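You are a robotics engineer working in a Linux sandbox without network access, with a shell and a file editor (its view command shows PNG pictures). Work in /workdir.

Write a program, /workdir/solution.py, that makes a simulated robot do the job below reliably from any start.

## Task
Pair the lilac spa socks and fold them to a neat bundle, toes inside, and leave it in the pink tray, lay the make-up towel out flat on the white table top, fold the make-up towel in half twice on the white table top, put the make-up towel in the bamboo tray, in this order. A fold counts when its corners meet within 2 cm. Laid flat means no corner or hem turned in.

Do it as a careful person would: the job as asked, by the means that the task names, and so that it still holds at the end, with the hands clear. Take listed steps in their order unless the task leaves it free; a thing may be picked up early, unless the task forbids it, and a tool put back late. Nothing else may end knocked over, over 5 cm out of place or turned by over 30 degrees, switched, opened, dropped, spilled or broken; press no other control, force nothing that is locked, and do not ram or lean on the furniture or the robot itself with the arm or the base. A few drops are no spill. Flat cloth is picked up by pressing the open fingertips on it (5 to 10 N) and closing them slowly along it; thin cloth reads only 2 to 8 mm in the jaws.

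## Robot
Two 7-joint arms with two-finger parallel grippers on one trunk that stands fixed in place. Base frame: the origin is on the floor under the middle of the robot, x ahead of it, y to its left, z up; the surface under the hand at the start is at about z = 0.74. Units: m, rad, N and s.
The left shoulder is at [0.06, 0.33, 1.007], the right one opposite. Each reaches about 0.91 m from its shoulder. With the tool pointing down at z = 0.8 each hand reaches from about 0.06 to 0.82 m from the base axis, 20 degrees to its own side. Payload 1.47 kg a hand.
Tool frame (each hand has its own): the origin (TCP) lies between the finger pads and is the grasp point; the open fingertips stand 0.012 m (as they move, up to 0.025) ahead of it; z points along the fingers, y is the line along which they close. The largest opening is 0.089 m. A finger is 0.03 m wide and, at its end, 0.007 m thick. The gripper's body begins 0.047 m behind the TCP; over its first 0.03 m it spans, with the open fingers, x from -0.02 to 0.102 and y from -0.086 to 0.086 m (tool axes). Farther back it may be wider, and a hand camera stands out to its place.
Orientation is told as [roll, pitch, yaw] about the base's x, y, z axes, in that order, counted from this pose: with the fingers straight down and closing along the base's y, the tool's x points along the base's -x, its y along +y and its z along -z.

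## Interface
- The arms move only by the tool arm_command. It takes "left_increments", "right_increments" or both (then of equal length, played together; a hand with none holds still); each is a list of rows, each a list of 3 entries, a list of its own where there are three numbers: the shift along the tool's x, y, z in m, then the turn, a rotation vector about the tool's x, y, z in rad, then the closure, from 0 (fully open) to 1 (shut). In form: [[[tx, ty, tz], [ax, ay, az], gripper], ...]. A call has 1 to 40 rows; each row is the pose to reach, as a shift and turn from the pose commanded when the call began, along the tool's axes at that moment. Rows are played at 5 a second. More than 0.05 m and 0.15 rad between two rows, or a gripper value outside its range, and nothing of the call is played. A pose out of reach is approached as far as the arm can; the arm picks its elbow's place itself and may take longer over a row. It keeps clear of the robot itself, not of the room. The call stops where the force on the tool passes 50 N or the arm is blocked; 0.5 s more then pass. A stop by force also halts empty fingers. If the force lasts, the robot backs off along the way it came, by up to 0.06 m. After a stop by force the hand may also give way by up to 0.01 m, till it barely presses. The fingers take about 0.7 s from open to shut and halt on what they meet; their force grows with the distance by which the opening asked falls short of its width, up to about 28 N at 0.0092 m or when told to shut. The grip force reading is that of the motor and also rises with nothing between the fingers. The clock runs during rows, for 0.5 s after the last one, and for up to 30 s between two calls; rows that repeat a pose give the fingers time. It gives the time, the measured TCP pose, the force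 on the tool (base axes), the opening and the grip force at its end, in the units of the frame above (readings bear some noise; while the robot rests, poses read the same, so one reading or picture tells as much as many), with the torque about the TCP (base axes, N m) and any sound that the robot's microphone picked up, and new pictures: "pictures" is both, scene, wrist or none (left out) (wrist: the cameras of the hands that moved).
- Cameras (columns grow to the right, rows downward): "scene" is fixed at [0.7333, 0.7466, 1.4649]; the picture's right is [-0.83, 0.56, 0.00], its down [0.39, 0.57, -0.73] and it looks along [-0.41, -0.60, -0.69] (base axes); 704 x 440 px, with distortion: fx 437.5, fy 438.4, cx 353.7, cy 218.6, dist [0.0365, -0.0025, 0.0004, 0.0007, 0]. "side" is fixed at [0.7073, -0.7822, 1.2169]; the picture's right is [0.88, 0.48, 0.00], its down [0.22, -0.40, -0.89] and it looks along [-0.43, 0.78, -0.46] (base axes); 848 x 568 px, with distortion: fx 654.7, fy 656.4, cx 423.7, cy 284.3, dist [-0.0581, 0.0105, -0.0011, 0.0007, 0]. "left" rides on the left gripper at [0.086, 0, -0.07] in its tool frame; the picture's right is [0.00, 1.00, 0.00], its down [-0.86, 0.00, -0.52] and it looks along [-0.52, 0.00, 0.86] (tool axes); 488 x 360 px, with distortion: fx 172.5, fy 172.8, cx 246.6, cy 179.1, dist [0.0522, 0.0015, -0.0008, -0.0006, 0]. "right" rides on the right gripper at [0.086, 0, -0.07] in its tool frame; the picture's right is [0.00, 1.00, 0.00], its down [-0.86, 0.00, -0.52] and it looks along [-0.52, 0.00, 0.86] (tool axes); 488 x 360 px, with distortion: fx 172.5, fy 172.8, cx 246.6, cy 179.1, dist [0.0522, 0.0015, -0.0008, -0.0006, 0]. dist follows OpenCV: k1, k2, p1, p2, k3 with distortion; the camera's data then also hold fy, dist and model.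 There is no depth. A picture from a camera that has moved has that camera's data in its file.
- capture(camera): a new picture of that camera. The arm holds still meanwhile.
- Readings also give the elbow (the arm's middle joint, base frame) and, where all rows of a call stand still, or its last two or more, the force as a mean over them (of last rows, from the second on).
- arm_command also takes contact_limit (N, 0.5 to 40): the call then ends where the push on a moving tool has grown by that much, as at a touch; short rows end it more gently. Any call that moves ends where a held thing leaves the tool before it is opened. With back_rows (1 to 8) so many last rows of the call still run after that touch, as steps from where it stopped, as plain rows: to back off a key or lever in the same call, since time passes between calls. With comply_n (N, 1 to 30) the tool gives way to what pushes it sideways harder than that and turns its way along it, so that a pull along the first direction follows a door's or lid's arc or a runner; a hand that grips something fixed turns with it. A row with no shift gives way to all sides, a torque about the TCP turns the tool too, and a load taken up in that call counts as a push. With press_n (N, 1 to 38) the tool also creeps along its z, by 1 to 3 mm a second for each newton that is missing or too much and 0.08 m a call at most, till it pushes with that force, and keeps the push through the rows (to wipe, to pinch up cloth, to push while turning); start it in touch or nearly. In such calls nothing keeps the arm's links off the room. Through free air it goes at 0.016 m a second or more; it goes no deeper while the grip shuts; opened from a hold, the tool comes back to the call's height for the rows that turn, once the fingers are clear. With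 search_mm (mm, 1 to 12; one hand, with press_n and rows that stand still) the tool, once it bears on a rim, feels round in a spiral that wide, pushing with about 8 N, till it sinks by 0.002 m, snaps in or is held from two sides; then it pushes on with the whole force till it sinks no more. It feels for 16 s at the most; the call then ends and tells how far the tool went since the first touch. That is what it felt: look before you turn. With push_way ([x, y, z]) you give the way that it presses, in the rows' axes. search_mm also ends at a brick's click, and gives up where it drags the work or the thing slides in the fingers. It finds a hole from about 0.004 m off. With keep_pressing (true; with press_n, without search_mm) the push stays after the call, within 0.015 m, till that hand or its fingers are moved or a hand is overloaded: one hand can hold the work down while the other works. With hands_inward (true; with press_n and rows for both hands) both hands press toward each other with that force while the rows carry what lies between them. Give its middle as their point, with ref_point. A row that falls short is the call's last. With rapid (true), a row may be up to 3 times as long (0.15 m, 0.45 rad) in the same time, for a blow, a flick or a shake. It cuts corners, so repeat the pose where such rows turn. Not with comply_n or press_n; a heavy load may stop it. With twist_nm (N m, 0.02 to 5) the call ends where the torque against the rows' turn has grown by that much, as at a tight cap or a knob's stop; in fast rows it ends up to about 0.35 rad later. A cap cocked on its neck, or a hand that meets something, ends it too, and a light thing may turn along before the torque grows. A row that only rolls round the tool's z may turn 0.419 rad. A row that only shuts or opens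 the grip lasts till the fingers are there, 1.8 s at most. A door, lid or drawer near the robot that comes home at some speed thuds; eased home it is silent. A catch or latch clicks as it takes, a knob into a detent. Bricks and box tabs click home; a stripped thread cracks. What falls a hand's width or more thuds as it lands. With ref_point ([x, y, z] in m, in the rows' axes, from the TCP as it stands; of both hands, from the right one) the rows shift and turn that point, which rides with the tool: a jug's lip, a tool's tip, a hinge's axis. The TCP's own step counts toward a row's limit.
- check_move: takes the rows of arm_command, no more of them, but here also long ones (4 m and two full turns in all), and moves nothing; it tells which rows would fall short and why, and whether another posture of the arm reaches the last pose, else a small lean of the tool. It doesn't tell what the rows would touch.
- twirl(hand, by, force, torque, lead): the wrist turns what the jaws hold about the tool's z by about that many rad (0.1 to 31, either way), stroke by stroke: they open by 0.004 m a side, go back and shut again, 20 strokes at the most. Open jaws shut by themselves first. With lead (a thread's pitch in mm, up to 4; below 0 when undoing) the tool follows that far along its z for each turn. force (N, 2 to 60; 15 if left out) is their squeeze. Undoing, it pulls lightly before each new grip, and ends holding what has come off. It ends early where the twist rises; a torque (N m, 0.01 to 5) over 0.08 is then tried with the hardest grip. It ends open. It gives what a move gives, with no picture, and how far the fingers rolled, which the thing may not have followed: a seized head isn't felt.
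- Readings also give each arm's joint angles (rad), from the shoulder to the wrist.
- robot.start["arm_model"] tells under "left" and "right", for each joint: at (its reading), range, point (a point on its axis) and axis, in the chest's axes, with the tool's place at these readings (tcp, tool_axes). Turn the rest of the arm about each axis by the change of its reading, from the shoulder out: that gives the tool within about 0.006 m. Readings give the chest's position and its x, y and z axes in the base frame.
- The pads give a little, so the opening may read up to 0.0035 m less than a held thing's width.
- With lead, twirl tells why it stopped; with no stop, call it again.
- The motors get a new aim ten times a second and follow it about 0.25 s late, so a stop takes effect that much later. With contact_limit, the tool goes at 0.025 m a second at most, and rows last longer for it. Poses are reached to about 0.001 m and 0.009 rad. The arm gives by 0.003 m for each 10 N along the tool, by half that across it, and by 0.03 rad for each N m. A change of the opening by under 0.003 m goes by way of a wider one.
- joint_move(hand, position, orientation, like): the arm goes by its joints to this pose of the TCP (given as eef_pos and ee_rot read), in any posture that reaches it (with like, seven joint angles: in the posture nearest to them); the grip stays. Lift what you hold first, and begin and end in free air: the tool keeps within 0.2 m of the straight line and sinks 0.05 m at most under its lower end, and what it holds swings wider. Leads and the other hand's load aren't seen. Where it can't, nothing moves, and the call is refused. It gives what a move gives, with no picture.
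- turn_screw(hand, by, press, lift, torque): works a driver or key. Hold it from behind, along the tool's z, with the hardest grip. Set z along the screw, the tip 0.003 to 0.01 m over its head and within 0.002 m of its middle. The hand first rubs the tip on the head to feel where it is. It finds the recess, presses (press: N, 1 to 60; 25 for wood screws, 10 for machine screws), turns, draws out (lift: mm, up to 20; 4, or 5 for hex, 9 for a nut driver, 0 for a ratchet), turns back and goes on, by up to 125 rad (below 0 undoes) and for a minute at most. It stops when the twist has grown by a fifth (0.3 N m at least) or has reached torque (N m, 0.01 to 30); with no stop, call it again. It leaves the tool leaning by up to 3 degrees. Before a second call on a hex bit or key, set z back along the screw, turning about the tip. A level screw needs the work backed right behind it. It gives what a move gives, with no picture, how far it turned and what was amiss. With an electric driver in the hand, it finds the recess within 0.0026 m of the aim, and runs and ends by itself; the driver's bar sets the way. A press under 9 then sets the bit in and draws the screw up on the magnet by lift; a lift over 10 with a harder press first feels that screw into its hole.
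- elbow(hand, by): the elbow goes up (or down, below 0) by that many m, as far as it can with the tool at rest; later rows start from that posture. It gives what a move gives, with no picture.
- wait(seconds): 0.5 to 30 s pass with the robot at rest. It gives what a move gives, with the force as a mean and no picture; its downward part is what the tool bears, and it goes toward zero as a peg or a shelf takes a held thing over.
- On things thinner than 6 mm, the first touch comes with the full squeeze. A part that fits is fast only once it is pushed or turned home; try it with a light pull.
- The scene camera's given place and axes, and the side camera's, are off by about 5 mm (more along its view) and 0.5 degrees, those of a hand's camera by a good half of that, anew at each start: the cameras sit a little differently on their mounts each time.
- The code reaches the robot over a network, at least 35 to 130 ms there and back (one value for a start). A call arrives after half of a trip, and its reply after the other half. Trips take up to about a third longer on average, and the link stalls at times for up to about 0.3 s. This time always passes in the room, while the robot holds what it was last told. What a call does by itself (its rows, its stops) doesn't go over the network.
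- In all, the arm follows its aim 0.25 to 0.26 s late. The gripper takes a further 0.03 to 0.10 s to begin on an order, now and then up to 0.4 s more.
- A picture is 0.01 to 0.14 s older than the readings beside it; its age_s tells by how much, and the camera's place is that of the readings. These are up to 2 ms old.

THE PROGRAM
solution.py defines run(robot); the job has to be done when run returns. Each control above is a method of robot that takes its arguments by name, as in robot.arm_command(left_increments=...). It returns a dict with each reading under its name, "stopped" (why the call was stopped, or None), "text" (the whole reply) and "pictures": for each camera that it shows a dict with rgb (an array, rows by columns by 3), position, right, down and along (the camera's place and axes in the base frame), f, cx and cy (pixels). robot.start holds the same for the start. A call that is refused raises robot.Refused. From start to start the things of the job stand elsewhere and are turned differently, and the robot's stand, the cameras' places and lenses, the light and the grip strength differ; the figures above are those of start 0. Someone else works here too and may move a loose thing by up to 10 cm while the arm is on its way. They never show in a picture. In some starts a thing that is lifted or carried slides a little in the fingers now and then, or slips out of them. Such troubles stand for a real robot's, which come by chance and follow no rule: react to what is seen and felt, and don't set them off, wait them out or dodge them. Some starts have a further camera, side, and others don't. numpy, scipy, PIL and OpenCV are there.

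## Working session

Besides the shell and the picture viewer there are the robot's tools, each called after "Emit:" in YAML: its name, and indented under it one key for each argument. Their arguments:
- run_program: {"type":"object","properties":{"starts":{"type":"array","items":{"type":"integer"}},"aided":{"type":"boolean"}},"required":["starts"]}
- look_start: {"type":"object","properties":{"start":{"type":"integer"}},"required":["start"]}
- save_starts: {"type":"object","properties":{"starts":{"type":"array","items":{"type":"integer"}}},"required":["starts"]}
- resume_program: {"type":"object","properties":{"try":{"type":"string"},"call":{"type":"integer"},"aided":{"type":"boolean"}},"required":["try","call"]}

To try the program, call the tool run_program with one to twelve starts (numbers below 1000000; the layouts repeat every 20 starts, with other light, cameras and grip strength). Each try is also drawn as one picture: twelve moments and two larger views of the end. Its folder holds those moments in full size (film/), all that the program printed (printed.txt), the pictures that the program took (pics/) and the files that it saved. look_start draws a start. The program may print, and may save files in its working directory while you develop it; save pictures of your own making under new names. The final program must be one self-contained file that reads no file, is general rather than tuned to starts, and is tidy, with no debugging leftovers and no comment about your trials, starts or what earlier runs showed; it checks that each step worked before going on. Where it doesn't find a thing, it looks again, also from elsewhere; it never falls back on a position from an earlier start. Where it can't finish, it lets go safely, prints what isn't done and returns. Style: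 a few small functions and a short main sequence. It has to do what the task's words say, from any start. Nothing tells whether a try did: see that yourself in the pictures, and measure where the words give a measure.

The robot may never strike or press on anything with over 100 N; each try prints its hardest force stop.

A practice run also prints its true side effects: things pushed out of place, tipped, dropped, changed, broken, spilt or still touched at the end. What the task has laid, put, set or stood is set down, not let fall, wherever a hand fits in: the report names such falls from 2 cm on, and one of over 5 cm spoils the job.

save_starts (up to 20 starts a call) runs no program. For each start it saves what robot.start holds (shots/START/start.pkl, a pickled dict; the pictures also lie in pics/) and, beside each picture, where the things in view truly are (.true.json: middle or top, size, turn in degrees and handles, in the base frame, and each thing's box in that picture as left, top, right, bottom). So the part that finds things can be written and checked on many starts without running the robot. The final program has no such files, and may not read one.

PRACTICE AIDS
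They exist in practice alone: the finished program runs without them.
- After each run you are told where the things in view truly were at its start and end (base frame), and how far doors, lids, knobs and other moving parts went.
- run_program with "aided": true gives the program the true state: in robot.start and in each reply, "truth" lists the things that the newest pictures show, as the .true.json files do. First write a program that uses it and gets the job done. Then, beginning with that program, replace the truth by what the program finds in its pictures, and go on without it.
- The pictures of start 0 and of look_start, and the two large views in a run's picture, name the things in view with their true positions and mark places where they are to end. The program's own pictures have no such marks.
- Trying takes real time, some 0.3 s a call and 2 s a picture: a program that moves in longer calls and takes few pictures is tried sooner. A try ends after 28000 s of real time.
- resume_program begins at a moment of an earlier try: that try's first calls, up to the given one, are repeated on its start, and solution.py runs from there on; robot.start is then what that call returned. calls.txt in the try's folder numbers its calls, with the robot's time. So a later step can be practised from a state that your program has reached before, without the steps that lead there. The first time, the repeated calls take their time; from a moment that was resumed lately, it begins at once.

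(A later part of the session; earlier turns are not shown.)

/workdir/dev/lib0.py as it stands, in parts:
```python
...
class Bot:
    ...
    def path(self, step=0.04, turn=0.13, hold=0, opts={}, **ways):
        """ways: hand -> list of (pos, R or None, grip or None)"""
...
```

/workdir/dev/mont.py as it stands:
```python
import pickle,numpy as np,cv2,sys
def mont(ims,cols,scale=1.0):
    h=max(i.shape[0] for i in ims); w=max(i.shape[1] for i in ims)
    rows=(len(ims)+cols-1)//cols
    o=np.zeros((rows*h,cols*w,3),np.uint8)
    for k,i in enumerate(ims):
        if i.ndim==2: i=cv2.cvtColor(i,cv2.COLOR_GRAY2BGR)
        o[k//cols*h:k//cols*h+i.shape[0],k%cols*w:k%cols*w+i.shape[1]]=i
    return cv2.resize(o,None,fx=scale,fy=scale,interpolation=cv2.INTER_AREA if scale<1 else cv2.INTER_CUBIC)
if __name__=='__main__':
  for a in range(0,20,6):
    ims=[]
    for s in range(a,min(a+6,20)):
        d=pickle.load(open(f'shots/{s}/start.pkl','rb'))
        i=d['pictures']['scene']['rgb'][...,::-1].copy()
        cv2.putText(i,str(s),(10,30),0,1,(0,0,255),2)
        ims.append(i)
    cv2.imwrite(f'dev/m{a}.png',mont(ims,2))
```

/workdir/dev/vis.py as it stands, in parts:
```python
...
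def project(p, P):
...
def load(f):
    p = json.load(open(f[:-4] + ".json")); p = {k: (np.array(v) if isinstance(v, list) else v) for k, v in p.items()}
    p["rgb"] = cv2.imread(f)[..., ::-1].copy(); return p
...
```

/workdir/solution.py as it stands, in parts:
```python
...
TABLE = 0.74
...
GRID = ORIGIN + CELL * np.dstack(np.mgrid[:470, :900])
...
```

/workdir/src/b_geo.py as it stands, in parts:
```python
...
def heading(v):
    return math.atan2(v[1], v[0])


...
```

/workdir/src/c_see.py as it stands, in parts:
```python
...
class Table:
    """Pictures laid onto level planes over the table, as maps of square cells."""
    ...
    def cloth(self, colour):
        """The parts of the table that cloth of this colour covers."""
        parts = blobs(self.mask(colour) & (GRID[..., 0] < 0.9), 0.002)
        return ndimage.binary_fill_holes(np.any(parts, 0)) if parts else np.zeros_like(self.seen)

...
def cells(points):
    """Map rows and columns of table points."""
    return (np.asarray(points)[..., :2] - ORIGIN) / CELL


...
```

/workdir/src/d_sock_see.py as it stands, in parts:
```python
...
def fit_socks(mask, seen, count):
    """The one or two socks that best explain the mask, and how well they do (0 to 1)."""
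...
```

```bash
cd /workdir; cat src/h_towel.py; cat dev/mk.sh dev/dbg.py dev/xc.py
```

```text
# ---------------------------------------------------------------- the towel

def flat_corners(mask):
    """The towel's four corners in turn if it lies flat with nothing turned in, else None."""
    found = corners(mask)
    if len(found) != 4 or area(mask) < 0.955 * TOWEL.prod():
        return None
    sides = np.sort([gap(a.point, b.point) for a, b in zip(found, found[1:] + found[:1])])
    dbg("FLAT?", sides.round(3))
    whole = np.all(sides > TOWEL[[1, 1, 0, 0]] - 0.02)
    return found if whole and all(abs(c.angle - 90) < 14 and c.missing < 0.008 for c in found) else None


def spread(arms, room, points, yaws):
    """Lifts the towel by the two corners that the hands hold, draws it taut and lays it down."""
    turn = wrap(math.pi / 2 - heading(points["left"] - points["right"]))
    half = gap(*points.values()) / 2 - 0.015
    arms.move({hand: [Pose(at(points[hand] + 0.012 * unit(points[OTHER[hand]] - points[hand]), 0.12)),
                      Pose(at((0.5, room[1] + SIGN[hand] * half), 0.38), yaws[hand] + turn, (0, 0))]
               for hand in HANDS}, 0.18)
    return stretch(arms, room[1], 2 * half + 0.12)


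def lay_flat(arms, room, offsets, trailing):
    hang = TOWEL[1] - 0.025
    drape(arms, {hand: room + offset - (hang - TOWEL[1] / 2) * trailing for hand, offset in offsets.items()},
          trailing, hang)
    let_go(arms, {hand: 0.018 * (SIGN[hand] * Y - trailing) for hand in HANDS})


def spread_by(arms, mask, room, pair):
    """Spreads the towel by two corners of a long hem that lie on the table."""
    left, right = sorted(pair, key=lambda corner: -corner.point[1])
    turn = wrap(math.pi / 2 - heading(left.point - right.point))
    nips = [Nip(hand, corner.point, corner.inward, turn=turn) for hand, corner in zip(HANDS, (left, right))]
    take(arms, nips, "towel", mask)
    offsets = spread(arms, room, {nip.hand: nip.point for nip in nips}, {nip.hand: nip.yaw for nip in nips})
    lay_flat(arms, room, offsets, X * np.sign(turned(left.inward + right.inward, turn)[0]))


def open_out(arms, mask, taken, room, in_middle):
    """Finds a diagonal of the crumpled towel in the air, lays it down and spreads it by the corner that then shows."""
    offsets = hold_by_ends(arms, pick_up_heap(arms, mask, taken, in_middle), "towel", math.hypot(*TOWEL), room[1])
    drape(arms, {hand: room + offset - 0.1 * X for hand, offset in offsets.items()}, X, 0.25)
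    let_go(arms, {"right": -0.018 * (X + Y)})
    arms.move({"right": [Pose(at(room - (0.03, 0.15), 0.33), -math.pi, 0.3 * X, OPEN)]})
    mask, held = Table([arms.picture("right")]).cloth("towel"), arms.place("left")[:2]
    found = [corner for corner in corners(mask) if corner.point[0] > held[0] + 0.1 and corner.angle < 125
             and abs(gap(corner.point, held) - TOWEL[0] + 0.015) < 0.055] if mask.any() else []
    dbg("HUMPS", [(c.point.round(3).tolist(), round(gap(c.point, held), 3), round(c.angle), round(c.missing, 3)) for c in corners(mask)])
    if not found:
        raise Mishap("no further corner of the towel shows")
    corner = min(found, key=lambda corner: corner.flaw)
    nip = Nip("right", corner.point, corner.inward, turn=wrap(math.pi / 2 - heading(held - corner.point)))
    take(arms, [nip], "towel", mask)
    yaws = {"left": arms.state("left")[3] - wrap(math.pi / 2 - heading(held - nip.point)), "right": nip.yaw}
    lay_flat(arms, room, spread(arms, room, {"left": held, "right": nip.point}, yaws), -X)


def flatten(arms, table, mask, tries):
    """One step towards a towel that lies flat."""
    taken = table.taken(but=mask)
    room = free_spot(taken, box(0.33, 0.58), (0.5, -0.05))
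    dbg("ROOM", room)
    pairs = [(a.flaw + b.flaw + abs(gap(a.point, b.point) - TOWEL[0] + 0.006) / 0.01, (a, b))
             for a, b in itertools.combinations(corners(mask), 2) if abs(unit(a.point - b.point)[1]) > 0.3]
    flaw, pair = min(pairs, key=lambda entry: entry[0], default=(99, None))
    dbg("PAIR", flaw)
    if flaw < 7 and area(mask) > 0.65 * TOWEL.prod():
        spread_by(arms, mask, room, pair)
    else:
        open_out(arms, mask, taken, room, in_middle=tries % 3 == 2)


def fold_lengthwise(arms, mask, found):
    """The first fold: the near long hem goes onto the far one."""
    axis = Patch(mask).axis
    by_side = sorted(found, key=lambda corner: -corner.point @ axis)
    ends = [sorted((c.point - 0.002 * c.inward for c in side), key=lambda p: p[0]) for side in (by_side[:2], by_side[2:])]
    nips, goals = [], []
    for hand, (near, far) in zip(HANDS, ends):
        inset = -0.02 * SIGN[hand] * axis
        nips.append(Nip(hand, near + inset, unit(far - near)))
        goals.append(far + inset)
    creases = [(nip.point - nip.depth * nip.inward + goal) / 2 for nip, goal in zip(nips, goals)]
    fold(arms, nips, creases, goals, "towel", mask, under=0.003)


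def fold_across(arms, mask, strip):
    """The second fold: the right end of the strip goes onto its left end."""
    start, goal = (edge_of(mask, strip.centre, sign * strip.axis, 0.1) for sign in (-1, 1))
    nip = Nip("right", start, strip.axis, 0.04, 0.0045, goal=goal)
    fold(arms, [nip], [(start + goal) / 2], [goal], "towel", mask, under=0.006)


def stow_towel(arms, mask, pack):
    """Lifts the folded towel by the end with its corners and lays it along the bamboo tray."""
    centre, axis = locate_tray(arms, "wood")
    out = unit(centre - SHOULDER["left"])
    trailing = axis * np.sign(axis @ (out if abs(axis @ out) > 0.3 else -pack.axis))
    turn = wrap(heading(trailing) - heading(-pack.axis))
    nip = Nip("left", edge_of(mask, pack.centre, pack.axis, 0.1), -pack.axis, 0.045, 0.009, turn, centre)
    take(arms, [nip], "towel", mask)
    hang = pack.length - nip.depth
    arms.move({"left": [Pose(at(nip.point + 0.04 * nip.inward, 0.1)), Pose(at(pack.centre, hang + 0.07)),
                        Pose(at(centre, hang + 0.07), nip.yaw + turn, (0, 0))]}, 0.15)
    centre, trailing = follow_tray(arms, "wood", (centre, trailing))
    shots(arms, [])
    end = centre - (pack.length / 2 - nip.depth) * trailing
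    yaw = nip.yaw + turn + wrap(heading(trailing) - heading(nip.inward) - turn)
    arms.move({"left": [Pose(at(end + (hang - 0.03) * trailing, hang + 0.06), yaw, 0.5 * trailing), Pose(), Pose(),
                        Pose(at(end + (hang - 0.04) * trailing, hang - 0.01))]}, 0.12)
    shots(arms, ["left"])
    arms.move({"left": [Pose(at(end + 0.03 * trailing, 0.05)), Pose(at(end, TRAY_FLOOR + 0.016), None, 0.3 * trailing)]},
              0.1)
    shots(arms, ["left"])
    let_go(arms, {"left": -0.012 * trailing})


def towel_job(arms):
    """Spreads, folds and stows the towel; each round does the step that its present shape calls for."""
    folds = 0
    for tries in range(ROUNDS):
        try:
            table, mask = find_cloth(arms, "towel")
            patch, found = Patch(mask), flat_corners(mask)
            dbg("LOOK", arms.robot.n, folds, round(area(mask), 4), round(patch.length, 3), round(patch.width, 3), round(patch.filled, 2), [(round(c.angle), round(1000 * c.missing)) for c in corners(mask)])
            if found:
                folds = 1
                fold_lengthwise(arms, mask, found)
            elif folds >= 1 and abs(patch.length - TOWEL[0]) < 0.03 and patch.width < 0.18:
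                folds = 2
                fold_across(arms, mask, patch)
            elif folds == 2 and patch.length < 0.27 and patch.width < 0.19:
                stow_towel(arms, mask, patch)
                locate_tray(arms, "wood")
                return True
            else:
                folds = 0
                flatten(arms, table, mask, tries)
        except Mishap as mishap:
            dbg("MISHAP", mishap)
            put_down(arms)
    return False


cd /workdir; cat src/a_head.py src/b_geo.py src/c_see.py src/d_sock_see.py src/e_arms.py dev/dbg.py dev/xc.py dev/$1.py > solution.py; date


_log = open("log.txt", "w")
def dbg(*a, **k):
    print(*a, file=_log, flush=True)

class Spy:
    def __init__(self, robot):
        self._r = robot; self.start = robot.start; self.Refused = robot.Refused; self.n = 0
    def __getattr__(self, name):
        f = getattr(self._r, name)
        def call(**kw):
            import time as _t
            t0=_t.time()
            r = f(**kw); self.n += 1
            if name == "capture":
                dbg(f"  #{self.n} capture {kw['camera']}")
            elif name == "check_move":
                dbg(f"  #{self.n} check_move", r["text"][:300].replace("\n"," | "))
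            else:
                hs = [h for h in HANDS if h + "_increments" in kw] or HANDS
                o = {k: v for k, v in kw.items() if not k.endswith("_increments")}
                n = len(kw.get(hs[0] + "_increments", []))
                extra=[l for l in r["text"].split("\n") if not l.startswith(("stops so far","left_","right_","time:","chest","left joints","right joints"))]
                dbg(f"  #{self.n} [{r['time']:.1f}|{_t.time()-t0:.0f}] {name[:3]} {n} {o or ''}", *[f"{h[0].upper()} p={r[h+'_eef_pos']} r={r[h+'_ee_rot']} F={r[h+'_force']} w={r[h+'_width']} g={r[h+'_gripper_force']}" for h in hs], *extra, flush=True)
            return r
        return call

def yaw_for(hand, point, inward, prefer):
    ys=[wrist_yaw(hand, point, heading(inward)+s*math.pi/2) for s in (1,-1)]
    mid=heading(point[:2]-SHOULDER[hand])+SIGN[hand]*math.pi
    return min(ys,key=lambda y:abs(y-prefer)+10*(abs(y-mid)>2.7))

def local(sock, p):
    q=np.array(p)/1000*[1,sock.side]
    return sock.ankle+turned(q, sock.pose[2] if p[0]>0 else sock.pose[3]-sock.side*KNEE)

def pinch(A, grips, width=0.044, force=6, h0=0.034):
    A.move({h:[Pose(at(p,0.12),y,(0,0),width)] for h,(p,y) in grips.items()})
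    A.move({h:[Pose(at(p,h0))]*2 for h,(p,y) in grips.items()},0.15)
    A.move({h:[Pose()]*3 for h in grips},press_n=force)
    A.move({h:[Pose(opening=w) for w in list(np.arange(width-0.015,0.004,-0.015))+[0,0]] for h in grips},press_n=force)

def survey(A,x=0.36,z=1.1):
    A.move({h:[Pose((x,0.15*SIGN[h],z),0.,(0.,0),OPEN)] for h in HANDS})
    return [Plan(A.picture(h),0.004) for h in HANDS]
def sockfit(P,n):
    m=P[0].mask('sock')|P[1].mask('sock'); m=np.any(blobs(m,0.002),0)
    socks,q=fit_socks(m,P[0].seen|P[1].seen,n)
    dbg(q,[(s.pose,s.side) for s in socks])
    return sorted(socks,key=lambda s:s.ankle[0])

def truth(robot,name,key='centre'):
    return [t for t in robot.start['truth'] if t['name']==name and key in t]

def tmask(P):
    m=np.ones(GRID.shape[:2],bool); anym=np.zeros_like(m)
    for p in P:
        k=p.mask('towel'); m&=k|~p.seen; anym|=k
    return ndimage.binary_fill_holes(blobs(m&anym,0.003)[0])

def tips(mask,arm=0.03):
    c=outline(mask); c=rim_points(ndimage.gaussian_filter1d(c,1.0,axis=0,mode='wrap'),0.002); k=int(arm/0.002)
    a,b=np.roll(c,k,0)-c,np.roll(c,-k,0)-c
    ang=np.arccos(np.clip((a*b).sum(1)/np.linalg.norm(a,axis=1)/np.linalg.norm(b,axis=1),-1,1))
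    out=[]
    for i in np.nonzero((ang==ndimage.minimum_filter1d(ang,k+1,mode='wrap'))&(ang<2.3))[0]:
        n=unit(unit(a[i])+unit(b[i]))
        if sample(mask,c[i]+0.01*n)[0]>0.5: out.append((c[i],n,ang[i]))
    return out

def pinch2(A, grips, width=0.044, force=6, h0=0.036):
    A.move({h:[Pose(at(p,0.12),y,(0,0),width)] for h,(p,y) in grips.items()})
    A.move({h:[Pose(at(p,h0))]*2 for h,(p,y) in grips.items()},0.15)
    for i in range(5):
        A.move({h:[Pose()]*4 for h in grips},press_n=force)
        if all(A.reply[h+'_force'][2]>0.6*force for h in grips): break
    A.move({h:[Pose(opening=w) for w in list(np.arange(width-0.015,0.004,-0.015))+[0,0]] for h in grips},press_n=force)

def clear_socks(A,robot):
    tray=np.array(truth(robot,'pink tray')[0]['centre'][:2])
    for s in sockfit(survey(A),2):
        p=s.ankle+0.04*(s.leg if s.leg[1]>0 else s.foot)
        y=yaw_for('left',p,across(s.leg),1.5); lean=unit(p-SHOULDER['left'])*0.3*(gap(p,SHOULDER['left'])>0.62)
        A.move({'left':[Pose(at(p,0.12),y,lean,0.06),Pose(at(p,0.0255))],'right':[Pose((0.4,-0.3,1.05),-0.3)]*2})
        A.move({'left':[Pose(at(p,0.0265),opening=0.03),Pose(at(p,0.027),opening=0),Pose()]})
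        A.move({'left':[Pose(at(p+0.1*(tray-p),0.1)),Pose(at(p+0.3*(tray-p),0.27)),Pose(at(tray+[0,0.04],0.27),None,(0,0)),Pose(at(tray,0.07)),Pose(opening=0.05),Pose(at(tray,0.2))]})
```

```bash
cd /workdir; ls runs; for f in dev/e2.py dev/e3.py; do echo "#### $f"; cat $f; done; cat start0/pics/*.true.json 2>/dev/null | head -50; python -c "
import json
d=json.load(open('shots/0/pics/000_scene.true.json'))
for t in d['things']: print(t)
print([k for k in d])
"
```

```text
002_start0
003_start0
003_start3
004_start0
004_start5
005_start0
005_start10
005_start14
005_start3
005_start7
005_start8
006_start0
006_start10
006_start12
006_start16
006_start23
006_start28
006_start34
006_start37
006_start39
006_start7
007_start0
007_start10
007_start25
007_start28
007_start3
007_start32
007_start34
007_start7
008_start0
008_start28
008_start3
008_start32
008_start34
008_start7
009_start0
009_start12
009_start17
009_start2
009_start23
009_start28
009_start32
009_start34
009_start39
009_start7
#### dev/e2.py

def yaw_for(hand, point, inward, prefer):
    ys=[wrist_yaw(hand, point, heading(inward)+s*math.pi/2) for s in (1,-1)]
    return min(ys,key=lambda y:abs(y-prefer))

def local(sock, p):
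    q=np.array(p)/1000*[1,sock.side]
    return sock.ankle+turned(q, sock.pose[2] if p[0]>0 else sock.pose[3]-sock.side*KNEE)

def run(robot):
    A=Arms(Spy(robot))
    A.yaw={'left':0.,'right':0.}
    A.move({'left':[Pose((0.42,0.15,1.1),0.,(0.1,0))],'right':[Pose((0.42,-0.15,1.1),0.,(0.1,0))]})
    P=[Plan(A.picture(h),0.004) for h in HANDS]
    m=P[0].mask('sock')|P[1].mask('sock'); m=np.any(blobs(m,0.002),0)
    socks,q=fit_socks(m,P[0].seen|P[1].seen,2)
    socks.sort(key=lambda s:s.ankle[0])
    print(q,[(s.pose,s.side) for s in socks])
    mv,base=socks
    def grips(s):
        a,b=local(s,(195,38)),local(s,(-66,169))
        n=across(unit(b-a)); n*=np.sign(n@(s.ankle-a))
        return a,b,n
    a,b,n=grips(mv); ta,tb,tn=grips(base)
    order=['left','right'] if a[1]>b[1] else ['right','left']
    src=dict(zip(order,(a,b))); dst=dict(zip(order,(ta,tb)))
    yaw={h:yaw_for(h,src[h],n,SIGN[h]*1.5) for h in HANDS}
    dy=wrap(heading(tb-ta)-heading(b-a))
    A.move({h:[Pose(at(src[h]+0.006*n,0.12),yaw[h],(0,0),0.044)] for h in HANDS})
    A.move({h:[Pose(at(src[h]+0.006*n,0.036))]*2 for h in HANDS})
    for h in HANDS: A.picture(h)
    A.move({h:[Pose()]*2 for h in HANDS},press_n=6)
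    A.move({h:[Pose(opening=w) for w in (0.03,0.015,0,0)] for h in HANDS},press_n=6)
    for h in HANDS: A.picture(h)
    A.move({h:[Pose(at(src[h]+0.01*n,0.05)),Pose(at(src[h]+0.04*n,0.12)),Pose(at(src[h]+0.10*n,0.20))] for h in HANDS},0.15)
    for h in HANDS+('side',): A.picture(h)
    r=0.135
    A.move({h:[Pose(at(dst[h]+(r+0.03)*tn,0.20),yaw[h]+dy)]+[Pose(at(dst[h]+(r*(1-math.cos(t))+0.008)*tn,0.036+r*math.sin(t))) for t in np.radians([80,60,40,20,0])] for h in HANDS},0.12)
    for h in HANDS+('side',): A.picture(h)
    A.move({h:[Pose(opening=0.03),Pose(at(dst[h],0.08))] for h in HANDS},0.1)
    A.move({'left':[Pose((0.5,0.15,1.0),0.,(0.,0),OPEN)],'right':[Pose((0.5,-0.15,1.0),0.,(0.,0),OPEN)]})
    for h in HANDS+('side',): A.picture(h)
#### dev/e3.py

def run(robot):
    A=Arms(Spy(robot))
    A.yaw={'left':0.,'right':0.}
    socks=sockfit(survey(A),2)
    mv,base=socks if socks[0].ankle[0]<0.35 else socks[::-1]
    def grips(s):
        a,b=local(s,(195,38)),local(s,(-66,169))
        n=across(unit(b-a)); n*=np.sign(n@(s.ankle-a))
        return a,b,n
    a,b,n=grips(mv); ta,tb,tn=grips(base)
    order=['left','right'] if a[1]>b[1] else ['right','left']
    src=dict(zip(order,(a,b))); dst=dict(zip(order,(ta,tb)))
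    yaw={h:yaw_for(h,src[h],n,SIGN[h]*1.5) for h in HANDS}
    dy=wrap(heading(tb-ta)-heading(b-a))
    pinch(A,{h:(src[h]+0.006*n,yaw[h]) for h in HANDS})
    A.move({h:[Pose(at(src[h]+0.01*n,0.06)),Pose(at(src[h]+0.08*n,0.21))] for h in HANDS},0.15)
    A.move({h:[Pose(at(dst[h]+0.19*tn,0.21),yaw[h]+dy,0.4*tn),Pose(at(dst[h]+0.18*tn,0.17))] for h in HANDS},0.15)
    A.picture('side')
    A.move({h:[Pose(at(dst[h]+0.035*tn,0.045)),Pose(at(dst[h]-0.008*tn,0.036))] for h in HANDS},0.10)
    A.picture('side')
    A.move({h:[Pose(opening=0.02),Pose(at(dst[h]-0.03*tn,0.08))] for h in HANDS},0.1)
    P=survey(A,0.45,1.05); A.picture('side')
    s=sockfit(P,1)[0]
    # toe fold
    fa=s.ankle+0.085*s.foot; fb=s.ankle+0.065*s.leg; u=unit(fb-fa)
    for end,inward,target,piv,top in ((s.toe,-s.foot,fa+0.115*u,fa,0.012),(s.cuff,-s.leg,fa+0.005*u,fb,0.025)):
        h='left' if end[1]>s.ankle[1] else 'right'
        y=yaw_for(h,end,inward,SIGN[h]*math.pi)
        o='left' if h=='right' else 'right'
        A.move({o:[Pose((0.35,0.3*SIGN[o],1.05))]})
        pinch(A,{h:(end+0.012*inward,y)},0.06,7,0.04)
        A.picture(h); A.picture('side')
        L=gap(end,piv); t=unit(target-piv)
        dy=wrap(heading(t)-heading(inward))
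        A.move({h:[Pose(at(end+0.25*L*inward,0.025+0.55*L)),Pose(at(piv,0.025+0.85*L),y+dy/2)]},0.1)
        A.picture(h); A.picture('side')
        A.move({h:[Pose(at(piv+0.7*(target-piv),0.03+top+0.4*L),y+dy,-0.3*t),Pose(at(target+0.012*t,0.03+top),None,-0.5*t)]},0.1)
        A.picture('side')
        A.move({h:[Pose(opening=0.03),Pose(at(target+0.04*t,0.1))]},0.1)
        survey(A,0.45,1.05); A.picture('side')
{'name': 'pink tray', 'top': [0.316, 0.382, 0.746], 'size': [0.201, 0.181], 'yaw': -83.0}
{'name': 'lilac spa sock', 'centre': [0.583, -0.013, 0.743], 'corners': [[0.473, -0.167, 0.746], [0.533, -0.179, 0.745], [0.64, 0.181, 0.742], [0.56, 0.167, 0.745]], 'top_z': 0.75, 'box': [184, 186, 267, 308]}
{'name': 'lilac spa sock', 'centre': [0.325, 0.016, 0.743], 'corners': [[0.261, 0.208, 0.742], [0.382, -0.148, 0.745], [0.442, -0.133, 0.746], [0.341, 0.197, 0.745]], 'top_z': 0.75, 'box': [257, 178, 392, 250]}
{'name': 'make-up towel', 'centre': [0.328, -0.29, 0.761], 'corners': [[0.19, -0.246, 0.743], [0.366, -0.405, 0.768], [0.416, -0.3, 0.748], [0.297, -0.163, 0.752]], 'top_z': 0.804, 'box': [236, 124, 318, 169]}
{'name': 'white table top', 'top': [0.584, -0.1, 0.74], 'size': [1.33, 0.79], 'yaw': -90.0}
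{'name': 'bamboo tray', 'top': [0.569, 0.375, 0.746], 'size': [0.291, 0.211], 'yaw': -90.0}
{'name': 'bamboo tray', 'centre': [0.569, 0.375, 0.757], 'size': [0.305, 0.225, 0.035], 'yaw': -90.0, 'tilt': 0, 'foot_top_z': [0.74, 0.775], 'box': [220, 272, 418, 443]}
{'name': 'pink tray', 'centre': [0.316, 0.382, 0.757], 'size': [0.215, 0.195, 0.035], 'yaw': -83.0, 'tilt': 0, 'foot_top_z': [0.74, 0.775], 'box': [355, 240, 499, 365]}
['time_s', 'things']
```

View /workdir/start0/pics/000_side.png

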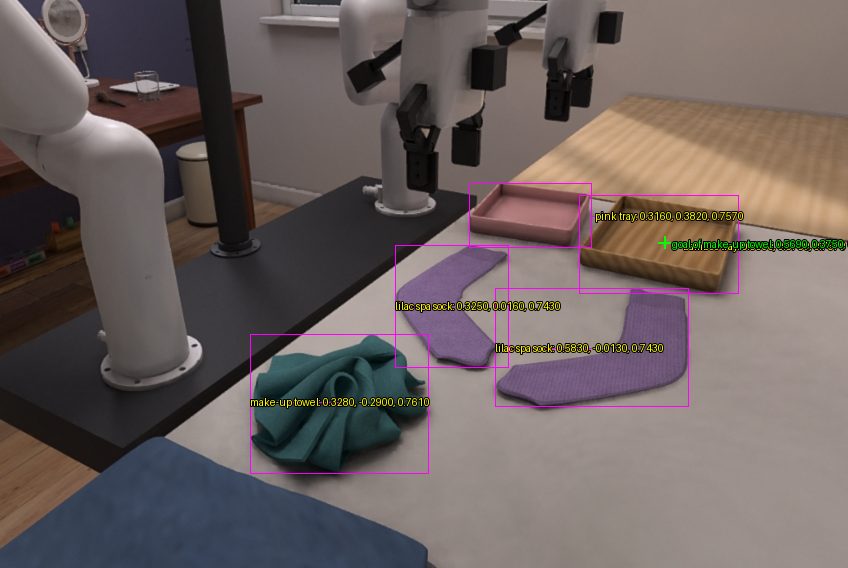

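```bash
cd /workdir; cat dev/t_sock2.py; cat dev/kin.py; cat dev/vis.py; cat dev/looks.py; cat dev/pm.py; cat dev/lg.py; python - <<'E'
import json
for s in range(20):
    d=json.load(open(f'shots/{s}/pics/000_scene.true.json'))
    print(s,[t['top'] for t in d['things'] if t['name']=='white table top'], sorted(set(t['name'] for t in d['things'])-{'white table top','pink tray','bamboo tray','lilac spa sock','make-up towel'}))
E
nproc
```

```text
import sys,pickle,json,time; sys.path.insert(0,'dev')
from mont import mont
exec(''.join(open(f'src/{n}.py').read() for n in ['a_head','b_geo','c_see','d_sock_see']))
ims=[]
for s in range(20):
    d=pickle.load(open(f'shots/{s}/start.pkl','rb'))
    t=time.time()
    P=Plan(d['pictures']['scene'],0.004,False); m=P.mask('sock'); m=np.any(blobs(m,0.002),0)
    socks,q=fit_socks(m,P.seen,2)
    print(s,round(q,3),[(k.pose.round(3),k.side,round(np.degrees(abs(wrap(k.pose[3]-k.pose[2]))))) for k in socks],round(time.time()-t,2))
    i=P.warp(d['pictures']['scene']['rgb'][...,::-1].copy())
    for k in socks: cv2.polylines(i,[np.round(cells(k.shape)[:,::-1]).astype('i4')],True,(0,255,0))
    ims.append(i[30:340,310:630])
cv2.imwrite('dev/a.png',mont(ims,5,0.9))
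import pickle,numpy as np
from scipy.spatial.transform import Rotation as Rot
from scipy.optimize import least_squares
M=pickle.load(open('/workdir/shots/0/start.pkl','rb'))['arm_model']
DOWN=np.diag([-1.,1,-1])
def fk(h,q,pts=False):
    m=M[h]; R=np.eye(3); t=np.zeros(3); P=[]
    for i in range(7):
        p=np.array(m['point'][i]); P.append(R@p+t+[0,0,1.007]); r=Rot.from_rotvec(np.array(m['axis'][i])*(q[i]-m['at'][i])).as_matrix()
        t=t+R@(p-r@p); R=R@r
    out=R@np.array(m['tcp'])+t+[0,0,1.007], R@np.array(m['tool_axes']).T
    return out+(P,) if pts else out
def ik(h,p,R,q0=None):
    m=M[h]; lo,hi=np.array(m['range']).T
    q0=np.array(m['at'] if q0 is None else q0)
    def f(q):
        a,b=fk(h,q); return np.r_[a-p,0.2*Rot.from_matrix(b@R.T).as_rotvec(),1e-4*(q-q0)]
    s=least_squares(f,q0,bounds=(lo,hi),max_nfev=60); return s.x,np.linalg.norm(s.fun[:6])
def rot(yaw=0.0, pitch=0.0, roll=0.0):
    return Rot.from_euler("z", yaw).as_matrix() @ Rot.from_euler("xy", [roll, pitch]).as_matrix() @ DOWN
if __name__=='__main__':
  for z in (0.77,0.85,1.05,1.2,1.35):
    for tilt in (0,0.3,0.6,0.9):
        ok=[r for r in np.arange(0.1,1.0,0.02) if ik('left',np.array([0.06+r,0.33,z]),rot(0,-tilt)@Rot.from_euler('z',-1.0).as_matrix())[1]<0.002]
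        print(z,tilt,round(min(ok),2),round(max(ok),2))
import numpy as np, cv2, json, pickle, os
def project(p, P):
    v = P - np.asarray(p["position"])
    d = v @ np.asarray(p["along"])
    dd = np.maximum(d, 1e-3)
    x, y = v @ np.asarray(p["right"]) / dd, v @ np.asarray(p["down"]) / dd
    k1, k2, p1, p2, k3 = p["dist"]
    r2 = x * x + y * y
    g = 1 + r2 * (k1 + r2 * (k2 + r2 * k3))
    u = p["f"] * (x * g + 2 * p1 * x * y + p2 * (r2 + 2 * x * x)) + p["cx"]
    w = p["fy"] * (y * g + p1 * (r2 + 2 * y * y) + 2 * p2 * x * y) + p["cy"]
    bad = (d < 0.01) | (r2 > 3.5)
    return np.where(bad, -9, u), np.where(bad, -9, w)
def top(p, z=0.745, x=(0.15, 0.95), y=(-0.6, 0.6), res=0.002):
    # rows: +x down, cols: +y right
    X, Y = np.meshgrid(np.arange(x[0], x[1], res), np.arange(y[0], y[1], res), indexing="ij")
    u, v = project(p, np.dstack([X, Y, np.full_like(X, z)]))
    return cv2.remap(p["rgb"][..., ::-1], u.astype("f4"), v.astype("f4"), cv2.INTER_CUBIC)
def load(f):
    p = json.load(open(f[:-4] + ".json")); p = {k: (np.array(v) if isinstance(v, list) else v) for k, v in p.items()}
    p["rgb"] = cv2.imread(f)[..., ::-1].copy(); return p
def grid(i, x, y, res, step=0.1):
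    for a in np.arange(np.ceil(x[0]/step)*step, x[1], step):
        r=int(round((a-x[0])/res)); cv2.line(i,(0,r),(6,r),(0,0,255)); cv2.putText(i,f"{a:.2f}",(7,r+4),0,0.35,(0,0,255))
        for b in np.arange(np.ceil(y[0]/step)*step, y[1], step):
            c=int(round((b-y[0])/res)); cv2.circle(i,(c,r),1,(0,0,255),-1)
    for b in np.arange(np.ceil(y[0]/step)*step, y[1], step):
        c=int(round((b-y[0])/res)); cv2.putText(i,f"{b:.1f}",(c-10,i.shape[0]-4),0,0.35,(0,0,255))
    return i
import sys,os,re,glob; sys.path.insert(0,'/workdir/dev')
from vis import *; from mont import mont
# looks.py cols x0,x1,y0,y1,res run starts... : survey pictures (left camera followed directly by right camera)
cols=int(sys.argv[1]); x0,x1,y0,y1,res=map(float,sys.argv[2].split(','))
ims=[]
for s in sys.argv[4:]:
    d=f'/workdir/runs/{sys.argv[3]}_start{s}/pics/'
    fs=[f for f in sorted(glob.glob(d+'*_left.png')) if os.path.exists(d+'%03d_right.png'%(int(os.path.basename(f)[:3])+1))][2:]
    for f in fs[:cols]:
        g=d+'%03d_right.png'%(int(os.path.basename(f)[:3])+1)
        i=top(load(g),0.747,(x0,x1),(y0,y1),res); i=(255*(i/255.)**0.7).astype('u1'); cv2.putText(i,s+' '+os.path.basename(f)[:3],(5,15),0,0.5,(255,0,0),1); ims.append(i)
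    for k in range(cols-len(fs)): ims.append(ims[-1]*0)
cv2.imwrite('/workdir/dev/a.png',mont(ims,cols))
import sys,glob,cv2,os
sys.path.insert(0,os.path.dirname(__file__))
from mont import mont
# usage: pm.py cols width files...
cols=int(sys.argv[1]); w=int(sys.argv[2])
ims=[]
for f in [f for f in sys.argv[3:] if os.path.exists(f)]:
    i=cv2.imread(f); k=w/i.shape[1]; i=cv2.resize(i,None,fx=k,fy=k,interpolation=cv2.INTER_AREA if k<1 else cv2.INTER_CUBIC)
    cv2.putText(i,os.path.basename(f)[:-4],(5,15),0,0.5,(0,0,255),1); ims.append(i)
cv2.imwrite('/workdir/dev/a.png',mont(ims,cols))
import sys,re
# lg.py log from to
a=int(sys.argv[2]) if len(sys.argv)>2 else 0; b=int(sys.argv[3]) if len(sys.argv)>3 else 9999
n=0
for l in open(sys.argv[1]):
    m=re.match(r'  #(\d+) ',l)
    if m: n=int(m.group(1))
    if not a<=n<=b or 'capture' in l: continue
    l=re.sub(r'(-?\d+\.\d{3})\d+',r'\1',l.strip()); l=re.sub(r' r=\[[^\]]*\]','',l).replace(', ',',').replace('np.float64','').replace('array','').replace('approached as far as the arm can','')
    print(l[:260])
0 [[0.584, -0.1, 0.74]] []
1 [[0.584, -0.1, 0.74]] []
2 [[0.634, -0.05, 0.74]] ['folded blue t-shirt', 'folded grey t-shirt']
3 [[0.634, -0.1, 0.74]] []
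4 [[0.634, -0.05, 0.74]] ['folded blue t-shirt', 'folded grey t-shirt', 'green t-shirt']
5 [[0.584, -0.15, 0.74]] []
6 [[0.584, -0.1, 0.74]] []
7 [[0.584, -0.1, 0.74]] []
8 [[0.584, -0.05, 0.74]] ['folded blue t-shirt', 'folded grey t-shirt', 'green t-shirt']
9 [[0.584, -0.05, 0.74]] []
10 [[0.634, 0.0, 0.74]] []
11 [[0.584, -0.05, 0.74]] ['folded blue t-shirt', 'folded grey t-shirt']
12 [[0.634, -0.05, 0.74]] ['folded blue t-shirt', 'folded grey t-shirt']
13 [[0.634, -0.05, 0.74]] ['folded blue t-shirt', 'folded grey t-shirt']
14 [[0.584, 0.0, 0.74]] []
15 [[0.584, -0.15, 0.74]] ['folded blue t-shirt', 'folded grey t-shirt']
16 [[0.584, -0.1, 0.74]] []
17 [[0.584, -0.1, 0.74]] []
18 [[0.584, -0.1, 0.74]] []
19 [[0.634, -0.15, 0.74]] ['folded blue t-shirt']
2
```

```bash
cd /workdir; cat > dev/lib.py <<'E'
import sys,pickle,json,time,glob,os; sys.path.insert(0,'/workdir/dev')
from mont import mont
from vis import load, top
exec(''.join(open(f).read() for f in sorted(glob.glob('/workdir/src/*.py'))))
def dbg(*a): pass
def shots(*a): pass
def warp(pic,h=0.004):
    return cv2.remap(pic['rgb'][...,::-1].copy(), *project(pic, np.dstack([GRID, np.full(GRID.shape[:2], TABLE + h)])), cv2.INTER_CUBIC)
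def draw(i,poly,c=(0,255,0)):
    cv2.polylines(i,[np.round(cells(poly)[:,::-1]*16).astype('i4')],True,c,1,cv2.LINE_AA,4)
E
cat > dev/t_sock3.py <<'E'
exec(open('/workdir/dev/lib.py').read())
ims=[]
for s in range(20):
    d=pickle.load(open(f'shots/{s}/start.pkl','rb'))
    pic=d['pictures']['scene']
    gripper_pixels=lambda rgb: np.zeros(rgb.shape[:2],bool)
    T=Table([pic]); m=T.cloth('sock')
    socks,q=fit_socks(m,T.seen,2)
    print(s,round(q,3),[(k.ankle.round(2).tolist(),k.side,round(np.degrees(heading(k.cuff-k.toe)))) for k in socks])
    i=warp(pic)
    for k in socks: draw(i,k.shape)
    i=i[30:400,150:700].copy(); cv2.putText(i,str(s),(5,25),0,0.8,(0,0,255),2)
    ims.append(i)
cv2.imwrite('dev/a.png',mont(ims,4,0.7))
E
python dev/t_sock3.py
```

```text
0 0.966 [([0.64, -0.01], 1, 71), ([0.29, 0.02], -1, 112)]
1 0.945 [([0.49, 0.01], -1, 112), ([0.42, -0.02], 1, 69)]
2 0.975 [([0.33, 0.04], -1, 113), ([0.69, 0.04], 1, 72)]
3 0.957 [([0.47, -0.0], 1, 80), ([0.69, 0.0], 1, 80)]
4 0.956 [([0.29, 0.09], 1, -116), ([0.57, 0.14], 1, -118)]
5 0.973 [([0.43, -0.05], -1, -73), ([0.64, -0.05], -1, -76)]
6 0.968 [([0.62, 0.03], -1, -74), ([0.27, 0.07], 1, -112)]
7 0.974 [([0.24, 0.07], 1, -119), ([0.51, 0.08], 1, -115)]
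8 0.955 [([0.65, 0.11], -1, -76), ([0.29, 0.08], 1, -101)]
9 0.957 [([0.62, 0.07], 1, 73), ([0.26, 0.07], -1, 102)]
10 0.922 [([0.52, 0.09], -1, 107), ([0.28, 0.17], 1, -118)]
11 0.964 [([0.63, 0.08], -1, -79), ([0.52, 0.12], 1, -120)]
12 0.966 [([0.47, 0.07], 1, 78), ([0.67, 0.04], 1, 68)]
13 0.969 [([0.47, 0.07], 1, 68), ([0.53, 0.05], -1, 100)]
14 0.96 [([0.51, 0.19], 1, -119), ([0.24, 0.17], 1, -119)]
15 0.979 [([0.52, 0.03], 1, -120), ([0.48, -0.05], -1, 102)]
16 0.96 [([0.63, 0.06], -1, -71), ([0.26, 0.06], 1, -100)]
17 0.965 [([0.48, 0.01], -1, 105), ([0.27, 0.03], -1, 111)]
18 0.961 [([0.43, -0.01], 1, 79), ([0.49, 0.03], -1, 106)]
19 0.97 [([0.53, -0.03], -1, 101), ([0.48, -0.04], 1, 72)]
```

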